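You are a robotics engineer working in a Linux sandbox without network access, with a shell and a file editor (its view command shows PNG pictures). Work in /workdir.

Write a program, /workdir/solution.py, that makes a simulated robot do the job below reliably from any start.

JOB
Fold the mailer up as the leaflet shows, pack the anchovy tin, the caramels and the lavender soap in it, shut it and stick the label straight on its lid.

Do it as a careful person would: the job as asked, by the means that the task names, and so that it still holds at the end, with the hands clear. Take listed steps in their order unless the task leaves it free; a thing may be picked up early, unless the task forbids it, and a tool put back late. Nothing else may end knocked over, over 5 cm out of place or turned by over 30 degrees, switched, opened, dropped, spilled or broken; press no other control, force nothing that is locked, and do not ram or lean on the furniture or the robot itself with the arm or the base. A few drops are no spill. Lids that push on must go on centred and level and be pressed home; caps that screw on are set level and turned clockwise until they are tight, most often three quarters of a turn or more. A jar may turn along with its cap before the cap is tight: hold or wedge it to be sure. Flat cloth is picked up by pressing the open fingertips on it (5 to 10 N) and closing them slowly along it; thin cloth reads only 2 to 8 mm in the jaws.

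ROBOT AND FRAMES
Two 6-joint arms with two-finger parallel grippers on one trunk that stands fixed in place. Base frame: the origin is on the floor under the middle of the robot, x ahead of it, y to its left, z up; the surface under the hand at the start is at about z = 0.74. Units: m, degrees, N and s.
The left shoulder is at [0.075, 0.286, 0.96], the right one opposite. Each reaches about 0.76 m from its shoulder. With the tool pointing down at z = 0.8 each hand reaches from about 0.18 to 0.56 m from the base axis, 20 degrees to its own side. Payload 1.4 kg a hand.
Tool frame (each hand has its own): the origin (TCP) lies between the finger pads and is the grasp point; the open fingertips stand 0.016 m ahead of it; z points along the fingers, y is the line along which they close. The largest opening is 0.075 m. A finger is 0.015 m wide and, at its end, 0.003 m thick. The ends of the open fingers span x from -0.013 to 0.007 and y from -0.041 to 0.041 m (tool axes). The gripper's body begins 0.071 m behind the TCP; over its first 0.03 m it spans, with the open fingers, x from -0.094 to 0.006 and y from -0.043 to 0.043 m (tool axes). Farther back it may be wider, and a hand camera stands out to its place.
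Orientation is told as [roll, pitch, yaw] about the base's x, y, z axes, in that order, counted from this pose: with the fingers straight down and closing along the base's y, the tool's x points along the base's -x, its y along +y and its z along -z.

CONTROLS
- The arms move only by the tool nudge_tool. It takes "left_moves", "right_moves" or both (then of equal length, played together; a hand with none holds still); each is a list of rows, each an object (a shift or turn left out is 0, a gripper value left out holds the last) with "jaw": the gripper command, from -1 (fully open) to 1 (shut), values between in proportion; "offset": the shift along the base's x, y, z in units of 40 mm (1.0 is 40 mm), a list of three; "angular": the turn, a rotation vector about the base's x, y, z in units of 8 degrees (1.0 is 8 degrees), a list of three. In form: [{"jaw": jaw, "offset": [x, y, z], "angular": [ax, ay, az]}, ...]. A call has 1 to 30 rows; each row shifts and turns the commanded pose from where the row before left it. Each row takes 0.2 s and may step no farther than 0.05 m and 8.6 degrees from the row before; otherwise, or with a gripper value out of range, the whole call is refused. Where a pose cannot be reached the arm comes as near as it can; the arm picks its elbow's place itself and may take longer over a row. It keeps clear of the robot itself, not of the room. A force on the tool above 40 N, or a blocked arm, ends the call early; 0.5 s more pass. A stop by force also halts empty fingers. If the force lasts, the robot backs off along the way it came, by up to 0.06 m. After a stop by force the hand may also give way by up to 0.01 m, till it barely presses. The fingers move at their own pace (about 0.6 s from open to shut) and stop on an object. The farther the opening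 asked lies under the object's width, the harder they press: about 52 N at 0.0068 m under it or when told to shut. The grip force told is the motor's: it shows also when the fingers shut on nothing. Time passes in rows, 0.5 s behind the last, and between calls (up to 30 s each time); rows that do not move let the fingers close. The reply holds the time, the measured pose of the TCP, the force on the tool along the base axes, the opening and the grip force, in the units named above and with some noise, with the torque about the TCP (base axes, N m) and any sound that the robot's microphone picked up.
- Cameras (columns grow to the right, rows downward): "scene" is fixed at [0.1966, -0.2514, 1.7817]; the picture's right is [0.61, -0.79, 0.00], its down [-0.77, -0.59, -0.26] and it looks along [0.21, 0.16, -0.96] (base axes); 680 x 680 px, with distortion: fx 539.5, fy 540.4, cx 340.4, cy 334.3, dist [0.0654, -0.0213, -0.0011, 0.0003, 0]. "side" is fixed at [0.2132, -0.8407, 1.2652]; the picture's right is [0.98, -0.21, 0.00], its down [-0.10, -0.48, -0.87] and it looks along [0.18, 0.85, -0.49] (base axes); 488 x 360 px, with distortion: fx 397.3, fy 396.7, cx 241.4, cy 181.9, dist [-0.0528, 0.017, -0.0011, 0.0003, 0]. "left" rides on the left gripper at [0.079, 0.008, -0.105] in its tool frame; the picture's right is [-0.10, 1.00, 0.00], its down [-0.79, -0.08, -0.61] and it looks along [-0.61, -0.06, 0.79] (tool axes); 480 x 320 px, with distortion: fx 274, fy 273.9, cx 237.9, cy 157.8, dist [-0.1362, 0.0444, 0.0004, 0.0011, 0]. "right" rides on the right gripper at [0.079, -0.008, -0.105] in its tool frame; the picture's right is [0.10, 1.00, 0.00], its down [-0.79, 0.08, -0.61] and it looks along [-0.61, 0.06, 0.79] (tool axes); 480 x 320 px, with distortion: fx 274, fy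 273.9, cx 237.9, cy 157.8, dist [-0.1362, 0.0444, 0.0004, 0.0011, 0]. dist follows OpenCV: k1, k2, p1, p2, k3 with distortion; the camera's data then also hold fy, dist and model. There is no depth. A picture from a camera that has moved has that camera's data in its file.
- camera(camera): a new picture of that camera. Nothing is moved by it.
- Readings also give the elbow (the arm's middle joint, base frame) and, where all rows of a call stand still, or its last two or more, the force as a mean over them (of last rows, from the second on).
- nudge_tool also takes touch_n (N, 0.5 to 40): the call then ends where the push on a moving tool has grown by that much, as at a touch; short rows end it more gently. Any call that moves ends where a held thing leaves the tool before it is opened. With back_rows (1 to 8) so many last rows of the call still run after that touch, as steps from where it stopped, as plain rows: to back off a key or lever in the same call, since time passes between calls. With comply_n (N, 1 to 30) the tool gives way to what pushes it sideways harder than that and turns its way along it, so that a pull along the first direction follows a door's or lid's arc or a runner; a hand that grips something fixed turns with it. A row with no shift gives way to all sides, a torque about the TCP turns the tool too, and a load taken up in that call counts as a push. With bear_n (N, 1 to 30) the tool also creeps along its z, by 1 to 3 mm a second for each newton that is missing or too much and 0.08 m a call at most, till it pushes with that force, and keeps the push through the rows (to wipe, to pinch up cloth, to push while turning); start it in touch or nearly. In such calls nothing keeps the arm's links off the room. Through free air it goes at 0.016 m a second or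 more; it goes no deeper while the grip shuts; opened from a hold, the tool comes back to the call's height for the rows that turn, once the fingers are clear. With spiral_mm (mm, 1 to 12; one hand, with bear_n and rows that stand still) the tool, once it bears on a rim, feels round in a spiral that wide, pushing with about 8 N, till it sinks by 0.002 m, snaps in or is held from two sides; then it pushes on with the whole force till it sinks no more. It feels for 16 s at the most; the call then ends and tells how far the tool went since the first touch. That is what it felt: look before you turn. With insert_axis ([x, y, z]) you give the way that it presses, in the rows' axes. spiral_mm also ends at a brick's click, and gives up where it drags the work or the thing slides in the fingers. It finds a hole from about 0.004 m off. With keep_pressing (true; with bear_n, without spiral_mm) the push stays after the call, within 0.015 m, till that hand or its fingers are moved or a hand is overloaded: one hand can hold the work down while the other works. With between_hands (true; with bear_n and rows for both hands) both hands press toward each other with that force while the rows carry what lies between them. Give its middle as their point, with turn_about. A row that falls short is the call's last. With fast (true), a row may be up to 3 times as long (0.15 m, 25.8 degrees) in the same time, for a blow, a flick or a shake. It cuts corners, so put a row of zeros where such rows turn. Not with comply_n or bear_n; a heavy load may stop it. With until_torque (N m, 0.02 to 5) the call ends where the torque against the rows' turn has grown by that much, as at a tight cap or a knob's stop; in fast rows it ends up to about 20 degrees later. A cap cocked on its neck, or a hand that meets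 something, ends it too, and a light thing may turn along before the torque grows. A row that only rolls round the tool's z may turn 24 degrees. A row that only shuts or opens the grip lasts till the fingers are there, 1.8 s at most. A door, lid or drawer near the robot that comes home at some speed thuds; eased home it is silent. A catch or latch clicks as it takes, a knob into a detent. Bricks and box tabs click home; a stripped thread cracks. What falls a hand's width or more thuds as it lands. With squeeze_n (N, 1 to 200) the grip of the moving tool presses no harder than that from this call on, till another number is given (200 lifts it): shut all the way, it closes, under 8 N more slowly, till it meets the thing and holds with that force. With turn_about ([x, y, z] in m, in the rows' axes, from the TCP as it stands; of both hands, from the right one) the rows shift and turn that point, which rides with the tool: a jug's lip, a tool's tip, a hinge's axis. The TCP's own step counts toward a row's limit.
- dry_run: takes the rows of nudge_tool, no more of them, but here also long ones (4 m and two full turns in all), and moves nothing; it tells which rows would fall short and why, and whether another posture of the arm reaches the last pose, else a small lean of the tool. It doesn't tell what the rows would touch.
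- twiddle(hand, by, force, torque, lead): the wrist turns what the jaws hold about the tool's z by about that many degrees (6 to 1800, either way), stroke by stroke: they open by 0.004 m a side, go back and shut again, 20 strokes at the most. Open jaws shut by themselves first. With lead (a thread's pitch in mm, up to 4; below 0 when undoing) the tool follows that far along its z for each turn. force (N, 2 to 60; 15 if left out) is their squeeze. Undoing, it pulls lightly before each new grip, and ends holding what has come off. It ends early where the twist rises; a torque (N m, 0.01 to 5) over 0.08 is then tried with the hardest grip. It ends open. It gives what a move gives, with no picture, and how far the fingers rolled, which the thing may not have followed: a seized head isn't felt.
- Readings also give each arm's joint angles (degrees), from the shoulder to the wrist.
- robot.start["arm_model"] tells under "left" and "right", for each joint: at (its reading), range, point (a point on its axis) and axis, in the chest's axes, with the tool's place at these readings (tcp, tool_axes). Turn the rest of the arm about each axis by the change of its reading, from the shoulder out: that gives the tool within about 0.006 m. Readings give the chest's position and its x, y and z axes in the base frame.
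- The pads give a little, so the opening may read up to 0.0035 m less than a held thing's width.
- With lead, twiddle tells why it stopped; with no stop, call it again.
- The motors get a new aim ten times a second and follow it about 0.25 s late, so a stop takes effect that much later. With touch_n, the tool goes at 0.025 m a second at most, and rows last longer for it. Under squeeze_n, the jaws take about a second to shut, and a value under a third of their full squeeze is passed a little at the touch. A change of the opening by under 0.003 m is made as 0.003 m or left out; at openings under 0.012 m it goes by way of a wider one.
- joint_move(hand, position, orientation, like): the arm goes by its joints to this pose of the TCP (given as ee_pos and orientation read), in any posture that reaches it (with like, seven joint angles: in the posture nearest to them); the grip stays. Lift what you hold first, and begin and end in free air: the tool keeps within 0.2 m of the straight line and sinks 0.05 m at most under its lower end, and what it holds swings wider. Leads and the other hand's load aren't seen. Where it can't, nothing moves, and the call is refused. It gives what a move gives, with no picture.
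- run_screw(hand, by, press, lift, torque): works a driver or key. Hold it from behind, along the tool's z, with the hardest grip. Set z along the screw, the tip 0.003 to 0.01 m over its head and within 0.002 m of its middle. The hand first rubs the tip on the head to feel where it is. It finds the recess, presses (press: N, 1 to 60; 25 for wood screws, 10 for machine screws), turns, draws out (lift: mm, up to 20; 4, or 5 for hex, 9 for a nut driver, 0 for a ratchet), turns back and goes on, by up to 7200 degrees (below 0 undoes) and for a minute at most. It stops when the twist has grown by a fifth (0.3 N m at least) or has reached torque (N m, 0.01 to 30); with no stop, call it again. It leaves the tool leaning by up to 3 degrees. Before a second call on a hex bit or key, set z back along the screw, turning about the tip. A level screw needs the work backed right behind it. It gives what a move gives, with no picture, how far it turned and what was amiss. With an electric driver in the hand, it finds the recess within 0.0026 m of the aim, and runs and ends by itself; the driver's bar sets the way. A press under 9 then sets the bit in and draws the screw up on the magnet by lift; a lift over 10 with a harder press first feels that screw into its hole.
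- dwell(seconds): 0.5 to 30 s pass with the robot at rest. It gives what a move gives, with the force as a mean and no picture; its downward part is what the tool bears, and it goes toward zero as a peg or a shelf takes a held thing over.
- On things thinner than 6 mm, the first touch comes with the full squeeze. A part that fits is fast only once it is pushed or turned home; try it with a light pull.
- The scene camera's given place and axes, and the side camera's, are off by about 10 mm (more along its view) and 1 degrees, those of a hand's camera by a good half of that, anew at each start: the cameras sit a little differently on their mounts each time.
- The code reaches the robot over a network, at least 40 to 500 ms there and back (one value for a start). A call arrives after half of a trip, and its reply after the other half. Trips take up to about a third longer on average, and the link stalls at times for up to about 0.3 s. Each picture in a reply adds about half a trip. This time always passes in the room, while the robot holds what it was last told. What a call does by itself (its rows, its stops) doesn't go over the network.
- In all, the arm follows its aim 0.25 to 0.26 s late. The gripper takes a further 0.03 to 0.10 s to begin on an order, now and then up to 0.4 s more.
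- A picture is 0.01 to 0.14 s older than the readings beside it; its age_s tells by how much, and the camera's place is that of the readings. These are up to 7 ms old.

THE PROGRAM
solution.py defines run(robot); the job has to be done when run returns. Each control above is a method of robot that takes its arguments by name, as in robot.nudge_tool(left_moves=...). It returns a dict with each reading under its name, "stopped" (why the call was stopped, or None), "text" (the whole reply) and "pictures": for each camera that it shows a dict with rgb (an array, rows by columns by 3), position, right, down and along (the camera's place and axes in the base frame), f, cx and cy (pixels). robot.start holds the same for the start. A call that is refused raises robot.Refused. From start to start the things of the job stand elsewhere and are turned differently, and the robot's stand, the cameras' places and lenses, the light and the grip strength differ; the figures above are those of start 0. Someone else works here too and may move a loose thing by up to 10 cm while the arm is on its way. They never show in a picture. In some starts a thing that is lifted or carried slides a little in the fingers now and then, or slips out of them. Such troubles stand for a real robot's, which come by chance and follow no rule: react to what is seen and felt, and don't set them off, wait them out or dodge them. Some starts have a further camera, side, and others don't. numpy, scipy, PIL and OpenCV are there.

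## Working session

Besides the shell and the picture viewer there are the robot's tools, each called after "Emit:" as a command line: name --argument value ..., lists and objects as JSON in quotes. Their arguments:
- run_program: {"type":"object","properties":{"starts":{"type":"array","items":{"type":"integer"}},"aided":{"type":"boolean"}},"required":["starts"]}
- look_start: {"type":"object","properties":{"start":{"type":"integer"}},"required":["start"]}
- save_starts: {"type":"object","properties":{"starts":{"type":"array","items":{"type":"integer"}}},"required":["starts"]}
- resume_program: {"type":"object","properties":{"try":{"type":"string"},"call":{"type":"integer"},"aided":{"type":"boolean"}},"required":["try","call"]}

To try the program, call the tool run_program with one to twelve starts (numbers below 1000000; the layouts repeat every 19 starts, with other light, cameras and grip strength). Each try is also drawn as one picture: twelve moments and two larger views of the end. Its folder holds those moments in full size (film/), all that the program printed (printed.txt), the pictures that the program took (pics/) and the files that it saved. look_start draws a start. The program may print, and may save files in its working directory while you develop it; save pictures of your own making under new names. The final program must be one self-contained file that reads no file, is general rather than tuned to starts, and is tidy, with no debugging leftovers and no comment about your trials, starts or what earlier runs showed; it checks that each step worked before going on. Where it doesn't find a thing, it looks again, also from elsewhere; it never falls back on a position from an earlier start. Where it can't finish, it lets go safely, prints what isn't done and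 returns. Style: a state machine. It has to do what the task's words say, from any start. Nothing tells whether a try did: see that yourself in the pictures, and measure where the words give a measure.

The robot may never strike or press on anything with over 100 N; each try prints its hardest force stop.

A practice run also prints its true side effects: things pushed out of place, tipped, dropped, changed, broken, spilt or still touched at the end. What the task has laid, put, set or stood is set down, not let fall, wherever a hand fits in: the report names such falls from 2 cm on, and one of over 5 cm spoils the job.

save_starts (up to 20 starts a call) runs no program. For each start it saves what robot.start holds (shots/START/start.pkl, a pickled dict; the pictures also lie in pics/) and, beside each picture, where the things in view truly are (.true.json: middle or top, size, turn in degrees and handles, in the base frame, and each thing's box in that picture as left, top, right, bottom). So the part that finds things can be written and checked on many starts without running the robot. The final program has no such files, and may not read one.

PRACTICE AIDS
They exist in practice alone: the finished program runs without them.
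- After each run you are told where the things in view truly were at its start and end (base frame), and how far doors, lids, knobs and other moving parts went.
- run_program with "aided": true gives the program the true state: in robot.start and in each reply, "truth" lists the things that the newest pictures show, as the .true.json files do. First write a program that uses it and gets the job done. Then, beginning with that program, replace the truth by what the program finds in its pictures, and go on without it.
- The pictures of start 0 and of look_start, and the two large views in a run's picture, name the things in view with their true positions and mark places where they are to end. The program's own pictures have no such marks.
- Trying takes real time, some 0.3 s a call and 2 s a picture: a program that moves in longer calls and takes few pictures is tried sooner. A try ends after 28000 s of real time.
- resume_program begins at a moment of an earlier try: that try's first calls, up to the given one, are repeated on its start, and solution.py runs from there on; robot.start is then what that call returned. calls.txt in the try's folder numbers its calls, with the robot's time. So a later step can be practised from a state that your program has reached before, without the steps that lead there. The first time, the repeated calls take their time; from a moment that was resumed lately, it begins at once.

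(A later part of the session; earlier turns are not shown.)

```bash
cd /workdir; cat src/f_pack.py src/g_lid.py
```

```text
# ---------------------------------------------------------------- the goods

GRASP = tip_at([-0.003, 0, 0.006], aim(0, 28, 0))  # the tool in the frame of a thing that it holds


def rim(name):
    """Points round a good, in its own frame."""
    corners = rectangle(*GOODS[name]["size"][:2])
    return np.c_[np.vstack([corners, (corners + np.roll(corners, 1, 0)) / 2]), [0.009] * 8]


class Packer(Folder):
    """The moves that carry the goods."""

    carried = None

    def find_good(self, name, stirred=0.002):
        self.take_views()
        if not self.locate(name, stirred):
            self.sight.heights.pop(name, None)
            self.seek([name])

    def near_good(self, name, tool):
        """Travel to a pose in a good's frame, and make sure there that it has stayed."""
        hand, aimed = GOODS[name]["hand"], self.sight.pose(name) @ tool
        self.travel(hand, aimed, 0.09, OPEN)
        self.take_views([hand, "scene"])
        if not self.locate(name, 0.002) or length((self.sight.pose(name) @ tool - aimed)[:3, 3]) > 0.015:
            raise Moved(f"the {name} has moved")

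    def grasps(self, name, poses):
        """For poses of a good, the better of the two ways to take it, in its own frame, and the room that this leaves."""
        router, ways = self.router(GOODS[name]["hand"], OPEN, but=[name]), np.array([GRASP, frame(R=rz(180)) @ GRASP])
        rooms = np.array([np.minimum(router.room(poses @ way), router.room(poses @ shifted(way, 0.07 * UP))) for way in ways])
        return ways[rooms.argmax(0)], rooms.max(0)

    def places(self, name, turned=False):
        """Places on the table where a good could lie and be taken, and how much room it would have on a straight way there."""
        here, s = self.sight.pose(name), SIDE[GOODS[name]["hand"]]
        spots = plane(0.2, 0.6, 0.0, 0.64, TABLE, 0.025).reshape(-1, 3) * [1, s, 1]
        spots = spots[np.all([spots @ normal > offset + 0.06 for normal, offset in self.edges + [(AHEAD, 0.1)]], 0)]
        outward = np.degrees(np.arctan2(spots[:, 1] - s * 0.3, spots[:, 0] - 0.06))
        poses = np.array([frame(spot, rz(yaw) if turned else here[:3, :3]) for spot, yaw in zip(spots, outward)])
        slabs = self.solids(name) + [Slab(self.box @ T, PANELS[panel][3], CARD) for panel, T in self.panels().items()]
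        points = np.linspace(place(here, rim(name)), place(poses, rim(name)), 12)
        rooms = np.min([np.minimum(slab.distance(points), slab.distance(points - 0.008 * UP)).min(-1) for slab in slabs], 0)
        fit = (rooms[-1] > 0.03) & (self.grasps(name, poses)[1] > 0.018)
        return poses[fit], rooms[1:, fit].min(0) - min(rooms[0, 0] - 0.002, 0.008)

    def drag(self, name, to):
        """Slide a good along the table, with the fingertips pressed on its top."""
        hand, top = GOODS[name]["hand"], GOODS[name]["size"][2] * UP
        here, router = self.sight.pose(name), self.router(hand, SHUT, but=[name])
        outward = np.degrees(np.arctan2(here[1, 3] - SIDE[hand] * 0.3, here[0, 3] - 0.06))
        axes = [rz(outward + yaw) @ aim(roll, lean, 0) for roll in (0, 70, -70) for yaw in (0, -25, 25, -70, 70) for lean in (25, 35, 12, 48, 0, -15)]
        points = np.vstack([np.linspace(here[:3, 3], to, 6), here[:3, 3] + 0.05 * UP]) + top
        R = max(axes, key=lambda R: min(0.02, router.room([tip_at(p, R) for p in points]).min()))
        self.near_good(name, inverse(here) @ tip_at(here[:3, 3] + top + 0.025 * UP, R))
        start = self.sight.pose(name)[:3, 3]
        self.hands.go(hand, tip_at(start + top + 0.01 * UP, R), step=0.006, jaw=SHUT, rest=3, squeeze_n=200)
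        self.hands.go(hand, tip_at(start + top, R), step=0.004, push=-4 * UP, rest=1)
        self.take_along([hand], np.array([frame(shift) for shift in np.linspace(0, to - start, int(length(to - start) / 0.01) + 3)]))
        self.trace("dragged", hand)
        self.sight.suppose(name, frame(to, here[:3, :3]), 0.004, 10)
        self.let_go(hand, 0.05)
        self.hands.grip(hand, OPEN)
        self.find_good(name)

    def fetch(self, name):
        """Draw a good to where it can be taken, if it can't be where it lies."""
        for _ in range(3):
            here = self.sight.pose(name)
            if self.grasps(name, here[None])[1][0] > 0.008:
                return
            poses, room = self.places(name)
            self.expect(len(poses), f"there is no place to take the {name} from")
            self.drag(name, poses[(length(poses[:, :3, 3] - here[:3, 3]) - 30 * np.minimum(room, 0)).argmin(), :3, 3])

    def holding(self, name):
        return abs(self.hands[GOODS[name]["hand"]].opening - GOODS[name]["size"][1]) < 0.008

    def pick(self, name):
        hand = GOODS[name]["hand"]
        self.fetch(name)
        grasp = self.grasps(name, self.sight.pose(name)[None])[0][0]
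        self.near_good(name, shifted(grasp, 0.035 * UP))
        tool = self.sight.pose(name) @ grasp
        self.hands.go(hand, shifted(tool, 0.022 * UP), tool, step=0.008, rest=1, free=True)
        self.hands.settle(hand)
        self.hands.grip(hand, SHUT, squeeze_n=14)
        self.carried = name
        self.trace(f"gripped {self.hands[hand].opening}", hand)
        self.expect(self.holding(name), f"the {name} isn't in the jaws")
        del self.sight.heights[name]
        self.loads[hand], self.hands.carrying = place(inverse(GRASP), rim(name) * [0.85, 0.75, 1]), True

    def put(self, name, pose, height, lean=0.0):
        """Carry a good at a height and set it down; with a lean, its one long edge comes first."""
        hand, width = GOODS[name]["hand"], GOODS[name]["size"][1]
        tool = pose @ frame(UP * width / 2 * np.sin(np.radians(abs(lean))), rx(lean)) @ GRASP
        self.travel(hand, shifted(tool, 0.008 * UP), height)
        self.expect(self.holding(name), f"the {name} has slipped out")
        self.hands.settle(hand)
        self.hands.go(hand, tool, step=0.003, push=-1.5 * UP, rest=1)
        self.trace(f"set {self.hands[hand].opening}", hand)
        self.release(hand, width + 0.005)
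        self.hands.go(hand, shifted(tool, pose[:3, :3] @ rx(lean) @ (0.025 * UP)), step=0.007)
        self.sight.suppose(name, pose, 0.004, 4)
        self.rise(hand, 0.09)

    def release(self, hand, opening):
        self.hands.carrying = False
        self.loads.pop(hand, None)
        self.hands.grip(hand, jaws_at(min(opening, 0.075)), squeeze_n=200)

    def clear_away(self, name, busy):
        """Move a good away from some points: slide it if there is a free way, else carry it."""
        self.find_good(name)
        for turned in (False, True):
            poses, room = self.places(name, turned)
            apart = length(poses[:, None, :2, 3] - busy[:, :2]).min(1, initial=1.0)
            worth = np.minimum(apart, 0.2) - 0.15 * length(poses[:, :3, 3] - self.sight.pose(name)[:3, 3])
            free = (room > 0) & (apart > 0.11)
            if not turned and free.any():
                return self.drag(name, poses[np.where(free, worth, -1).argmax(), :3, 3])
        self.expect(len(poses), f"there is no place to put the {name} aside")
        self.pick(name)
        self.put(name, poses[worth.argmax()], 0.035)

    @staticmethod
    def bed(name):
        return frame([0.004, GOODS[name]["bed"], CARD])

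    def packed(self, name):
        return name in self.sight.heights and (abs(place(inverse(self.box), self.sight.pose(name)[:3, 3])[:2]) < [0.045, 0.08]).all()

    def pack(self, name):
        hand = GOODS[name]["hand"]
        if hand not in self.loads:
            self.find_good(name)
            self.pick(name)
        self.approach(hand, self.bed(name) @ shifted(GRASP, 0.085 * UP), 0.095)
        self.put(name, self.box @ self.bed(name), 0.0, GOODS[name]["lean"])


# ---------------------------------------------------------------- the lid and the label

LID_TOP = 0.0657
LABEL_PLACE = frame([0.0, -0.02, LID_TOP])  # as the leaflet shows it from above


def across(tilt, lean=30.0):
    """Axes of the right tool with its jaws across the lid's edge."""
    return aim(0, tilt, 0) @ DOWN @ aim(90, 0, lean)


class Closer(Packer):
    """The moves that shut the mailer and label it."""

    def fold_wing(self, hand, fold):
        s, wing, helper = SIDE[hand], hand + " wing", OTHER[hand]
        swings = [(48, -6, -32), (46, -2, -31), (40, 39, -30)]

        def station(a):
            lid = self.angles["lid"] + np.interp(a, [0, 18, 45, 90, 155], [0, 11, 8, 2, -5])
            T = folded({**self.angles, wing: a, "lid": lid})[wing]
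            R = sided(hand, *[np.interp(a, [0, 75, 155], k) for k in zip(*swings)])
            return tip_at(place(T, [0.176, s * 0.129, -0.005]), R), T[:3, 2], np.zeros(3)

        self.press_side(helper, 14, 18, -0.015)
        self.approach(hand, shifted(station(self.angles[wing] - 18)[0], [0, 0.04 * s, 0.01]), 0.12, SHUT)
        self.go(hand, station(self.angles[wing] - 18)[0], step=0.012, rest=1, free=True)
        self.hands.settle(hand)
        force = self.swing(hand, wing, fold, station, 2.0, most=4.5, step=10, gain=100)
        self.set_crease(hand, wing, station, min(force, 1.5))
        self.leave(hand, -0.012 * station(self.angles[wing])[1], 0.06)
        self.lift_off(helper)

    def crease_tuck(self, fold):
        """Pinch the tuck flap and turn it forward about its crease, while the lid is bent back."""
        def pinched(lid, tuck, depth=0.25):
            T = folded({**self.angles, "lid": lid, "tuck": tuck})["tuck"]
            return tip_at(place(T, [depth, 0.0, CARD / 2]), across(self.angles["back"] - 90 + lid + tuck, 34))

        def bend(*stops):
            for last, stop in zip(stops, stops[1:]):
                marks = np.linspace(last, stop, 7)[1:]
                self.angles.update(lid=stop[0], tuck=stop[1])
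                self.follow({"right": [pinched(*m[:2]) for m in marks]}, pushes={"right": [m[2] * AHEAD for m in marks]})
                self.trace(f"bent {stop}", "right")

        self.press_side("left", 14, 20, -0.015)
        self.approach("right", shifted(pinched(self.angles["lid"], self.angles["tuck"], 0.257), -0.1 * LEFT), 0.15, jaws_at(0.04))
        lid, tuck = self.angles["lid"], self.angles["tuck"]
        self.go("right", pinched(lid, tuck), step=0.012, rest=1, free=True)
        self.hands.settle("right")
        self.hands.grip("right", SHUT, squeeze_n=30)
        self.trace(f"pinched {self.hands['right'].opening}", "right")
        bend((lid, tuck, 0), *[stop for stop in ((-3, 28, 2.2), (-10, 66, 3.0)) if stop[1] > tuck + 10], (-22, fold, 3.4))
        self.hands.call("dwell", seconds=8)
        self.folds["tuck"] = fold
        bend((-22, fold, 3.4), (-8, 78, 1.2), (2, 58, -0.5))
        self.hands.grip("right", jaws_at(0.03), squeeze_n=200)
        self.go("right", pinched(0, 58, 0.305), step=0.015)
        self.lift_off("left")

    def shut_lid(self, tuck):
        """Lead the open right fingertips, one on the tuck flap and one behind the lid.

        The flap is bent no farther than it takes to get it in: its spring holds the lid shut.
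        """
        # For each stop: the angles of the lid and the flap; how far (mm) from their crease the one tip lies on the
        # flap, and the other down the lid and off it; and the push (N) down the lid and into it.
        stops = [[0, 44, 38, -26, 16, 0, 0], [2, 63, 36, -14, 16, 1.2, 0], [6, 80, 35, -2, 14, 2.8, -0.3], [9, 96, 34, 12, 7, 3.7, -0.5],
                 [12, tuck - 8, 34, 22, 0, 4, -0.3], [30, tuck - 6, 34, 24, 0, 3.6, 2.0], [45, tuck - 5, 34, 26, 0, 2.8, 2.2],
                 [56, tuck, 34, 27, 0, 2.5, 2.2], [69, tuck, 33, 27, 0, 2, 2.4], [73, 75, 27, 26, 0, 0.5, 3],
                 [81, 25, 22, 25, 0, 0, 3.5], [91, -8, 22, 24, 0, 0, 7]]

        def station(stop):
            panels = folded({**self.angles, "lid": stop[0], "tuck": stop[1]})
            lead = place(panels["tuck"], [0.2368 + stop[2] / 1000, 0.015, 0])
            trail = place(panels["lid"], [0.2368 - stop[3] / 1000, 0.015, -stop[4] / 1000])
            R = across(np.degrees(np.arctan2(trail[2] - lead[2], trail[0] - lead[0])))
            return tip_at((lead + trail) / 2, R), jaws_at(length(lead - trail)), panels["lid"][:3, :3] @ [-stop[5], 0, stop[6]]

        first, jaw, _ = station(stops[0])
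        self.approach("right", first, 0.205, jaw)
        self.hands.settle("right")
        for last, stop in zip(stops, stops[1:]):
            poses, jaws, pushes = zip(*[station(k) for k in np.linspace(last, stop, 5)[1:]])
            self.angles.update(lid=stop[0], tuck=max(stop[1], 90))
            self.follow({"right": poses}, {"right": jaws}, {"right": pushes}, squeeze_n=20)
            self.trace(f"forked {stop[:5]} {self.hands['right'].opening}", "right")
        self.hands.call("dwell", seconds=15)
        self.let_go("right", 0.05)

    def peel_label(self, lean):
        """Pinch the free end of the label and draw it off the feeder."""
        def at(x, z, tilt):
            return self.sight.pose("feeder") @ tip_at([x, 0, z], across(tilt, lean))

        router = self.router("right", jaws_at(0.03), but=["feeder"])
        tilt = max((50, 56, 62, 68, 45), key=lambda t: min(0.015, router.room([at(-0.075, 0.078, t), at(-0.03, 0.165, t)]).min()))
        aimed = at(-0.075, 0.078, tilt)
        self.travel("right", aimed, 0.11, jaws_at(0.03))
        self.take_views(["right", "scene"])
        if not self.locate("feeder", 0.001) or length((at(-0.075, 0.078, tilt) - aimed)[:3, 3]) > 0.012:
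            raise Moved("the label feeder has moved")
        self.hands.go("right", at(-0.06, 0.076, tilt), at(-0.032, 0.073, tilt), step=0.006, rest=1, free=True)
        self.hands.settle("right")
        self.hands.grip("right", SHUT, squeeze_n=20)
        self.trace(f"pinched {self.hands['right'].opening}", "right")
        self.hands.go("right", at(-0.034, 0.095, tilt), at(-0.03, 0.125, tilt), at(-0.03, 0.165, tilt + 5), step=0.005, rest=1)
        self.loads["right"] = place(inverse(tip_at([0, 0, 0], across(90, lean))), [[x, y, 0] for x in (0.03, 0.07) for y in (-0.04, 0.04)])

    def lay_label(self, lean):
        """Set the far edge of the label on the lid, and lower the rest about it."""
        def arc(a):
            return LABEL_PLACE @ tip_at([0.048 - 0.073 * np.cos(np.radians(a)), 0, 0.073 * np.sin(np.radians(a))], across(55, lean))

        self.approach("right", shifted(arc(42), 0.025 * UP), 0.16)
        self.go("right", shifted(arc(42), 0.008 * UP), step=0.008, rest=1, free=True)
        self.hands.settle("right")
        self.follow({"right": [arc(a) for a in np.linspace(42, 22, 8)]}, rest=1)
        self.follow({"right": [arc(a) for a in np.linspace(22, 3, 8)]}, pushes={"right": -1.5 * UP}, rest=1)
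        self.loads.pop("right", None)
        self.go("right", shifted(arc(3), [0.004, 0, 0.006]), step=0.002, jaw=jaws_at(0.014), squeeze_n=200, rest=2)
        self.go("right", shifted(arc(3), [-0.012, 0, 0.008]), step=0.002, rest=2)
        self.go("right", shifted(arc(3), [-0.035, 0, 0.012]), step=0.003, rest=2)

    def dab_label(self, where=LABEL_PLACE):
        """Press the label on all over with the open fingertips, from its far edge to its near one."""
        def at(x, z):
            return where @ tip_at([x, 0, z], aim(0, 12, 0), SPINE)

        self.approach("right", at(0.036, 0.03), 0.11, jaws_at(0.022))
        for opening in (0.022, 0.066):
            self.go("right", at(0.036, 0.012), jaw=jaws_at(opening), rest=2)
            for x in np.linspace(0.039, -0.041, 8):
                self.follow({"right": [at(x, z) for z in (0.008, 0.003, 0, 0, 0, 0, 0.002, 0.008)]},
                            pushes={"right": [-force * UP for force in (0, 0, 3, 8, 8, 8, 0, 0)]})
        self.rise("right", 0.12)
```

```bash
cd /workdir; cat src/h_plan.py; cat dev/rig2.py dev/devrun.py
```

```text
# ---------------------------------------------------------------- making room

COARSE = BALLS[(RADII >= 0.025) | (BALLS[:, 0] == 3) & (BALLS[:, 3] > 0.005) | (BALLS[:, 3] == -0.086) & (abs(BALLS[:, 2]) > 0.02)
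               | (BALLS[:, 1] == -0.1)]
PIVOT = np.array([0.04, 0.0, 0.0])  # the middle of the blank
HOME = on_table(0, 0, 0)
AMPLE, LEAST = 0.022, 0.006


def thinned(points, step=0.012):
    return np.unique(np.round(points / step), axis=0) * step


def apart(poses, pose):
    """How far poses on the table are from one; a turn counts by how far it takes a point 0.15 m out."""
    return np.hypot(length(poses[..., :3, 3] - pose[:3, 3]), 0.15 * length(poses[..., :3, 0] - pose[:3, 0]))


class Puppet:
    """An arm in a rehearsal: it is always where it is told to be."""

    goal, contact, opening = HOME, TIP, 0.0
    pose = property(lambda self: self.goal)
    tip = property(lambda self: place(self.goal, TIP))


class Rehearsal(Hands):
    """Stands in for the hands, and notes where they and the card would go."""

    def __init__(self, worker):
        self.worker, self.arms = worker, {h: Puppet() for h in HANDS}
        self.stops, self.pairs, self.card = {}, [], np.zeros((0, 3))

    def call(self, *_, **__):
        pass

    settle = call

    def grip(self, hand, jaw, **_):
        self[hand].opening = 0.075 * (1 - np.mean(jaw)) / 2

    def follow(self, paths, jaws=None, rest=0, pushes=None, **_):
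        for hand, path in paths.items():
            arm, jaw, push = self[hand], (jaws or {}).get(hand), (pushes or {}).get(hand)
            if jaw is not None:
                self.grip(hand, jaw)
            stops = zip(path, np.broadcast_to(0.0 if push is None else push, (len(path), 3)))
            for arm.goal, push in list(stops)[::-5][::-1]:
                self.stops.setdefault(hand, []).append((arm.goal, place(arm.goal, arm.contact), push, arm.opening))
        if len(self.stops) == 2:
            self.pairs.append([len(self.stops[h]) - 1 for h in HANDS])
        self.card, self.heard = thinned(np.vstack([self.card, place(HOME, self.worker.outline())])), "click"


class Understudy(Closer):
    """Goes through a step without moving or looking, with the mailer at the origin."""

    box = HOME

    def __init__(self, worker):
        self.hands, self.sight = Rehearsal(self), SimpleNamespace(root=worker.sight.root)
        self.angles, self.locked, self.folds, self.loads = dict(worker.angles), set(worker.locked), {}, {}

    def check(self, *_):
        pass

    expect = check

    def approach(self, hand, local, height, jaw=None):
        self.follow({hand: [local]}, {hand: jaw})

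    def pack(self, name):
        for height in (0.0, 0.1):
            self.approach(GOODS[name]["hand"], self.bed(name) @ shifted(GRASP, height * UP), height, jaws_at(0.05))

    def stick_label(self, lean):
        self.lay_label(lean)
        self.dab_label()


class Planner(Closer):
    """Finds a place at which the arms have room for the next steps, and slides the mailer there."""

    def rehearsals(self, steps):
        """For each step in turn, a rehearsal of each of its ways."""
        worker = self
        for step in steps:
            doubles = [Understudy(worker) for _ in step.ways]
            for worker, way in zip(doubles, step.ways):
                getattr(worker, step.moves)(*way)
            yield [double.hands for double in doubles]

    def card_room(self, points):
        """How far the card keeps from the robot and from the things that are to stay where they are."""
        return np.min([off_robot(points)] + [slab.distance(points) for slab in self.solids(*GOODS)], 0).min(-1)

    def margins(self, rehearsal, stations):
        """The least room that a rehearsed step has with the mailer at each station."""
        if len(stations) > 150:
            return np.concatenate([self.margins(rehearsal, part) for part in np.array_split(stations, len(stations) // 100 + 1)])
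        shifts, radii, ordered = stations @ inverse(HOME), COARSE[:, 4], {}
        rooms = [self.card_room(place(shifts, rehearsal.card))]
        rooms += [stations[:, :3, 3] @ normal - offset - 0.03 for normal, offset in self.edges]
        for hand, stops in rehearsal.stops.items():
            arm, (poses, points, pushes, openings) = self.hands[hand], map(np.array, zip(*stops))
            q, points, pushes = arm.posture(shifts[:, None] @ poses), place(shifts, points), pushes @ np.swapaxes(shifts[:, :3, :3], 1, 2)
            _, origins, axes = arm.chain(q)
            led = q + (np.cross(axes, points[..., None, :] - origins) * pushes[..., None, :]).sum(-1) / STIFFNESS
            balls, ordered[hand] = balls_at(arm, q, openings, COARSE), balls_at(arm, led, openings, COARSE)
            rooms += [np.minimum(arm.slack(q) + 0.004, (arm.room(led - arm.errors[:6]) + 4) * 0.003).min(1),
                      (off_robot(ordered[hand]) - radii).min((1, 2)) + 0.004]
            rooms += [(slab.distance(balls) - radii).min((1, 2)) for slab in self.solids(*GOODS)]
            rooms += [np.where(pushes[..., 2] < -0.9, points @ normal - offset + 0.01, 1).min(1) for normal, offset in self.edges]
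        if rehearsal.pairs:
            near, (left, right) = COARSE[:, 0] < 2, (ordered[h][:, list(stops)] for h, stops in zip(HANDS, zip(*rehearsal.pairs)))
            rooms += [between(one[:, :, near], radii[near], other, radii).min(1) + 0.002 for one, other in ((left, right), (right, left))]
        return np.min(rooms, 0)

    def best_station(self, steps):
        """Where to do the next steps, and which of them: a lack of room is weighed against sliding the mailer once more."""
        places = [(x, y, yaw) for x in np.arange(0.3, 0.49, 0.02) for y in np.arange(-0.09, 0.25, 0.03) for yaw in range(-24, 41, 8)]
        stations = np.array([self.box] + [on_table(*p) for p in places])
        rooms = np.array([np.max([self.margins(way, stations) for way in ways], 0) for ways in self.rehearsals(steps)])
        lacks = (np.maximum(AMPLE - rooms, 0) / 0.014) ** 2 + 0.5 * apart(stations, on_table(0.38, 0, 0))
        ahead, stays = np.zeros(len(stations)), 0
        for lack in lacks[::-1]:
            stays = 1 + stays * (ahead <= ahead.min() + 1)
            ahead = lack + np.minimum(ahead, ahead.min() + 1)
        far = apart(stations, self.box)
        best = (ahead + 2 * far + (far > 1e-4)).argmin()
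        self.trace(f"station for {stays[best]} steps, worth {rooms[:stays[best], best].min() * 1e3:.0f}")
        return stations[best], steps[:stays[best]]

    def way_to(self, station):
        """Poses of the mailer, close together, that lead to a station: by way of a place where it has room to turn."""
        first, last = (np.r_[place(T, PIVOT)[:2], heading(T)] for T in (self.box, station))
        outline, ways = thinned(self.outline()), []
        for swing in {wrap(last[2] - first[2]), (last[2] - first[2]) % 360, (last[2] - first[2]) % -360}:
            end = np.r_[last[:2], first[2] + swing]
            ways += [[first, end]] + [[first, np.r_[spot, first[2]], np.r_[spot, end[2]], end]
                                      for spot in [first[:2], last[:2], *plane(0.3, 0.5, -0.08, 0.21, 0, 0.04).reshape(-1, 3)[:, :2]]]

        def poses(way):
            stops = [stop for a, b in zip(way, way[1:])
                     for stop in np.linspace(a, b, int(np.ceil(length((b - a) * [1, 1, 0.0035]) / 0.02)) + 1)[1:]]
            return np.array([on_table(*stop) @ frame(-PIVOT) for stop in [first] + stops])

        def worth(path):
            room = np.min([self.card_room(place(path, outline))] + [place(path, PIVOT) @ n - offset - 0.06 for n, offset in self.edges], 0)
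            return np.minimum(room - min(room[0] - 0.002, room[-1] - 0.002, AMPLE), 0).sum() - 0.0005 * len(path)

        return max(map(poses, ways), key=worth)

    def handhold(self, hand, to):
        """The local pose in which a hand presses on the mailer to slide it to a pose, and the point of the tool that presses."""
        spot = frame([-0.005, SIDE[hand] * (0.14 if self.angles[hand + " outer"] < 15 else 0.035), CARD])
        if max(self.angles["front"], self.angles["back"]) < 25:
            middle, swing = place(self.box, [0.03, 0, CARD]), wrap(heading(to) - heading(self.box))
            nearer = [0.38, 0.0, middle[2]] - (middle + place(to, [0.03, 0, CARD])) / 2
            spot = inverse(self.box) @ frame(middle + nearer * min(1, 0.045 / length(nearer)), rz(-swing / 2)) @ frame(SIDE[hand] * 0.08 * LEFT)
        poses, point = [spot @ tip_at([0, 0, 0], sided(hand, yaw, ahead, leftward))
                        for leftward in (-25, -38, -15) for ahead in (10, 25, -5) for yaw in (0, 30, -30, -60, 60, -90)], TIP
        if hand in self.locked:
            poses, point = [self.on_side(hand, -0.005, twist) for twist in (14, 28, 0, 42, -14)], FLANK
        among, beyond = self.router(hand, SHUT), Router(self.hands, hand, self.solids(*GOODS), 0.0)
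        beyond.other = place(to @ inverse(self.box), beyond.other)
        rooms = np.minimum(among.room(self.box @ frame(0.012 * UP) @ poses), beyond.room(to @ poses))
        return poses[np.minimum(rooms, 0.015 if point is TIP else 0.008).argmax()], point

    def slide(self, path):
        """Press on the mailer with both hands and take it along some poses."""
        holds, start = {}, self.box
        for hand in sorted(HANDS, key=lambda h: -SIDE[h] * self.hands[h].tip[1]):
            pose, self.hands[hand].contact = holds[hand] = self.handhold(hand, path[-1])
            self.travel(hand, start @ shifted(pose, 0.015 * UP), 0.05 + pose[2, 3], SHUT)
        self.look(cameras=["scene", *HANDS])
        if apart(start, self.box) > 0.012:
            raise Moved("the mailer has moved")
        self.follow({h: line(shifted(pose, 0.015 * UP), pose, 0.005) for h, (pose, _) in holds.items()}, pushes=dict.fromkeys(HANDS, -4 * UP), rest=2)
        self.take_along(HANDS, np.array([moved(A, gap(B, A) * k) for A, B in zip([self.box, *path], path) for k in (0.33, 0.67, 1)]) @ inverse(self.box))
        for name in [name for name in GOODS if self.packed(name)]:
            self.sight.suppose(name, path[-1] @ inverse(start) @ self.sight.pose(name), 0.005, 4)
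        self.sight.suppose("mailer", path[-1])
        self.expect(self.look(0.012), "the mailer can't be seen")

    def low_points(self, rehearsal, station):
        """Where the card and the hands come near the table in a rehearsed step."""
        shift, points = station @ inverse(HOME), [place(station @ inverse(HOME), rehearsal.card)]
        for hand, stops in rehearsal.stops.items():
            poses, _, _, openings = map(np.array, zip(*stops))
            balls = balls_at(self.hands[hand], self.hands[hand].posture(shift @ poses), openings)
            points += [(balls + RADII[:, None] * way).reshape(-1, 3) for way in np.vstack([np.eye(3), -np.eye(3)])]
        points = np.vstack(points)
        return thinned(points[points[:, 2] < TABLE + 0.03], 0.008)

    def clear(self, now, later):
        """Move the goods that lie at some points, to where they won't be in the way later either."""
        for name in GOODS:
            if not self.packed(name) and self.solid(name).distance(now).min() < 0.012:
                self.trace(f"clearing {name}")
                self.clear_away(name, np.vstack([now, later()]))
                self.park(GOODS[name]["hand"])

    def arrange(self, steps, afresh):
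        """Make room for the first of the steps. Gives the way to do it that has the most."""
        def busy():
            return np.vstack([self.low_points(max(ways, key=lambda way: min(AMPLE, self.margins(way, station[None])[0])), station)
                              for ways in self.rehearsals(covered) if ways[0].pairs])

        def rooms():
            return np.minimum([self.margins(way, self.box[None])[0] for way in ways], AMPLE)

        ways, station, covered = next(self.rehearsals(steps)), self.box, steps
        self.trace(f"rooms {rooms() * 1e3}")
        if afresh or rooms().max() < LEAST:
            station, covered = self.best_station(steps)
        if apart(station, self.box) > 0.001:
            path = self.way_to(station)
            self.trace(f"to {station[:2, 3] * 1e3} {heading(station):.0f} in {len(path)}")
            self.clear(place(path, thinned(self.outline())).reshape(-1, 3), busy)
            for stroke in np.array_split(path[1:], (len(path) + 4) // 6):
                self.slide(stroke)
            for _ in range(2):
                if rooms().max() < LEAST + 0.004 or apart(station, self.box) > 0.012:
                    self.slide([station])
            for hand in HANDS:
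                self.park(hand)
            self.trace(f"rooms {rooms() * 1e3}")
        best = rooms().argmax()
        if ways[best].pairs:
            self.clear(self.low_points(ways[best], self.box), busy)
        return steps[0].ways[best]
"""Harness for the vision-driven program: tracing against truth, snapshots, look logs."""
from devrun import *
from sol import *
import time,copy,traceback
NAMES={'mailer front wall':'front','mailer back wall':'back','mailer lid':'lid','mailer tuck flap':'tuck'}
for h in HANDS:
    NAMES.update({f'mailer {h} front ear':f'{h} front ear',f'mailer {h} back ear':f'{h} back ear',f'mailer {h} lid wing':f'{h} wing',f'mailer {h} outer wall':f'{h} outer',f'mailer {h} wall top':f'{h} top',f'mailer {h} inner wall':f'{h} inner'})
AB={n:(''.join(w[0] for w in n.split()).upper()) for n in CREASES}
def true_pose(spy,n):
    t=spy.truth.get('label' if n=='feeder' else n)
    return t and on_table(*t['centre'][:2],t['yaw']+90*(n in('mailer','feeder','label')))
def _trace(self,text,hand=None,tip=TIP):
    spy=getattr(self.hands,'robot',None)
    if spy is None: return
    s=''
    if hand:
        a=self.hands[hand];I=inverse(self.box)
        s=f" {hand[0]} {place(I@a.pose,tip)*1e3} miss {(place(I@a.goal,tip)-place(I@a.pose,tip))*1e3} felt {I[:3,:3]@a.felt()}"
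    print(f"  [{spy.n}] {text}{s}")
Worker.trace=_trace
_view=Sight.view
def view(self,camera,picture=None):
    v=_view(self,camera,picture);spy=self.hands.robot;v.n=getattr(spy,'n',0)
    if hasattr(spy,'fresh'): v.fresh=set(spy.fresh)
    return v
Sight.view=view
_locate=Worker.locate
def locate(self,thing,stirred=0.0,slack={}):
    spy=self.hands.robot
    if spy is None: return _locate(self,thing,stirred,slack)
    rec=(thing,stirred,slack,self.sight.state.copy(),self.sight.doubt.astype(np.float32),dict(self.sight.heights),self.sight.root,dict(self.angles),[v.n for v in self.views])
    for v in self.views:
        if v.n not in spy.views:
            w=copy.copy(v);w.rgb=cv2.imencode('.png',np.clip(v.rgb*150,0,255).astype(np.uint8))[1];w.hidden=cv2.imencode('.png',v.hidden.astype(np.uint8))[1];w.shades={};spy.views[v.n]=w
    t0=time.time();ok=_locate(self,thing,stirred,slack);fresh=set().union(*[v.fresh for v in self.views]);spy.looks.append((spy.n,rec,copy.deepcopy(spy.truth),fresh))
    s=f"  [{spy.n}] SEE {thing} {'' if ok else 'UNSEEN'}"
    if thing in self.sight.heights:
        P=self.sight.pose(thing);T=true_pose(spy,thing);s+=' %.0f %.0f y%.1f'%(*P[:2,3]*1e3,heading(P))
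        if T is not None: s+=' err %.0f %.0f %.1f'%(*(P-T)[:2,3]*1e3,wrap(heading(P)-heading(T),180 if thing in GOODS else 360))
    if thing=='mailer':
        tr={NAMES[n]:t['now'] for n,t in spy.truth.items() if n in NAMES and n in fresh};last=spy.__dict__.setdefault('lastA',{})
        for c,a in self.angles.items():
            if abs(a-last.get(c,0))>2 or (c in tr and abs(a-tr[c])>4): s+=f" {AB[c]}={a:.0f}"+(f"({tr[c]:.0f})" if c in tr else '');last[c]=a
    print(s,'%.1fs'%(time.time()-t0));return ok
Worker.locate=locate
def top():
    return getattr(S,'Job',Worker)
def begin(robot,run=None,n=0):
    spy=Spy(robot,n);spy.views={};spy.looks=[]
    if run is None: w=top()(Hands(spy))
    else:
        w,tr=restore(run,n);w.__class__=top();w.hands.robot=spy;spy.truth={**tr,**spy.truth};w.views=[]
        for k,v in top()(w.hands).__dict__.items(): w.__dict__.setdefault(k,v)
    return w,spy
def keep(w):
    v=w.views;w.views=[];st=w.__dict__.pop('step',None);snap((w,w.hands.robot.truth),w.hands);w.views=v;w.step=st
def drive(w,state='choosing',until=None,most=99,mishaps=3,tries=3):
    """Run the state machine; stop before a step whose name holds `until`."""
    spy=w.hands.robot;n=0;n0=spy.n;t0=time.time()
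    try:
        while state:
            if state=='choosing' and spy.n>n0: keep(w)
            if state=='recovering' and w.mishaps>=mishaps or state=='arranging' and w.attempts[w.step.name]>tries: break
            if state=='arranging':
                n+=1
                if n>most or until and until in w.step.name: break
            if hasattr(w,'advance'): state=w.advance(state)
            else: state=getattr(w,state)()
    except Exception: traceback.print_exc(file=sys.stdout)
    finally: print('END',state,spy.n,'%.0fs'%(time.time()-t0),time.strftime('%H:%M'),spy.angles(),'|',spy.box());finish(spy)
_init=Trouble.__init__
def _ti(s,*a): _init(s,*a);print('  !!',*a,[f.name for f in traceback.extract_stack()][-6:-1])
Trouble.__init__=_ti
def finish(spy):
    for L in spy.log: L['r']={k:v for k,v in L['r'].items() if k!='pictures'}
    spy.save();pickle.dump((spy.start,spy.views,spy.looks),open('looks.pkl','wb'))
"""Development harness: loads src/*.py into one namespace, logs calls, snapshots for resuming."""
import glob, pickle, sys, types, os, numpy as np
def load_src():
    if 'sol' in sys.modules: return sys.modules['sol']
    m=types.ModuleType('sol');sys.modules['sol']=m
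    for f in sorted(glob.glob('/workdir/src/*.py')):
        exec(compile(open(f).read(),f,'exec'),m.__dict__)
    return m
S=load_src()
np.set_printoptions(precision=1,suppress=True,linewidth=200)
class Spy:
    """Wraps the robot: counts calls, keeps truth, logs."""
    def __init__(s,robot,n=0):
        s._r=robot;s.start=robot.start;s.Refused=robot.Refused;s.n=n;s.log=[];s.truth={t['name']:t for t in robot.start.get('truth',[])};s.fresh=set(s.truth);s.hook=None
    def __getattr__(s,name):
        def f(**kw):
            r=getattr(s._r,name)(**kw);s.n+=1
            for t in r.get('truth',[]): s.truth[t['name']]=t
            s.fresh={t['name'] for t in r.get('truth',[])}
            for t in r.get('truth',[]):
                w=t['name'].split()
                if w[-1]=='ear' and f'mailer {w[2]} wall' not in s.fresh and f'mailer {w[2]} wall' in s.truth and abs(t['axis'][2])>0.3:
                    a=np.array(t['axis'])*np.sign(t['axis'][2]);n=f'mailer {w[2]} wall';y=np.radians(s.truth['mailer']['yaw']+90)
                    s.truth[n]={**s.truth[n],'now':np.degrees(np.arctan2(a[2],(a[0]*np.cos(y)+a[1]*np.sin(y))*(1 if w[2]=='back' else -1)))};s.fresh.add(n)
            s.log.append(dict(n=s.n,name=name,kw=kw,r=r,extra=s.hook() if s.hook else None))
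            if r.get('stopped'): print(f'   [{s.n}] STOPPED',r['stopped'])
            for l in r['text'].split('\n'):
                if l.split(':')[0] in ('sound','heard','sounds','note') or 'short' in l: print(f'   [{s.n}] >>',l[:200])
            return r
        return f
    def angles(s):
        ab=lambda n:''.join(w[0] for w in n.split()[1:]).upper()
        return ' '.join(f"{ab(n)}={t['now']:.0f}{'' if n in s.fresh else '?'}" for n,t in sorted(s.truth.items()) if 'now' in t and abs(t['now'])>2.5)
    def box(s):
        m=s.truth.get('mailer');return m and '%.0f %.0f %.0f y%.0f t%.0f'%(*np.array(m['centre'])*1e3,m['yaw']+90,m['tilt'])
    def save(s): pickle.dump(s.log,open('log.pkl','wb'))
def snap(obj,hands):
    spy=hands.robot;hands.robot=None
    pickle.dump(obj,open(f'ctx_{spy.n}.pkl','wb'));hands.robot=spy
    print(f'--- snapshot at call {spy.n}')
def restore(run,n):
    return pickle.load(open(glob.glob(f'/workdir/runs/{run:03d}_*')[0]+f'/ctx_{n}.pkl','rb'))
def show(hs,h,msg='',B=None):
    a=hs[h];B=np.eye(4) if B is None else B
    tip=S.place(S.inverse(B),a.tip)*1e3;m=a.miss()
    print(f"[{hs.robot.n}] {msg} {h[0]} tip {tip} miss {B[:3,:3].T@m[:3]*1e3} felt {B[:3,:3].T@a.felt()} | {hs.robot.angles()} | {hs.robot.box()}")
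def TOP():
    c=S.Folder
    while c.__subclasses__(): c=c.__subclasses__()[0]
    return c
```

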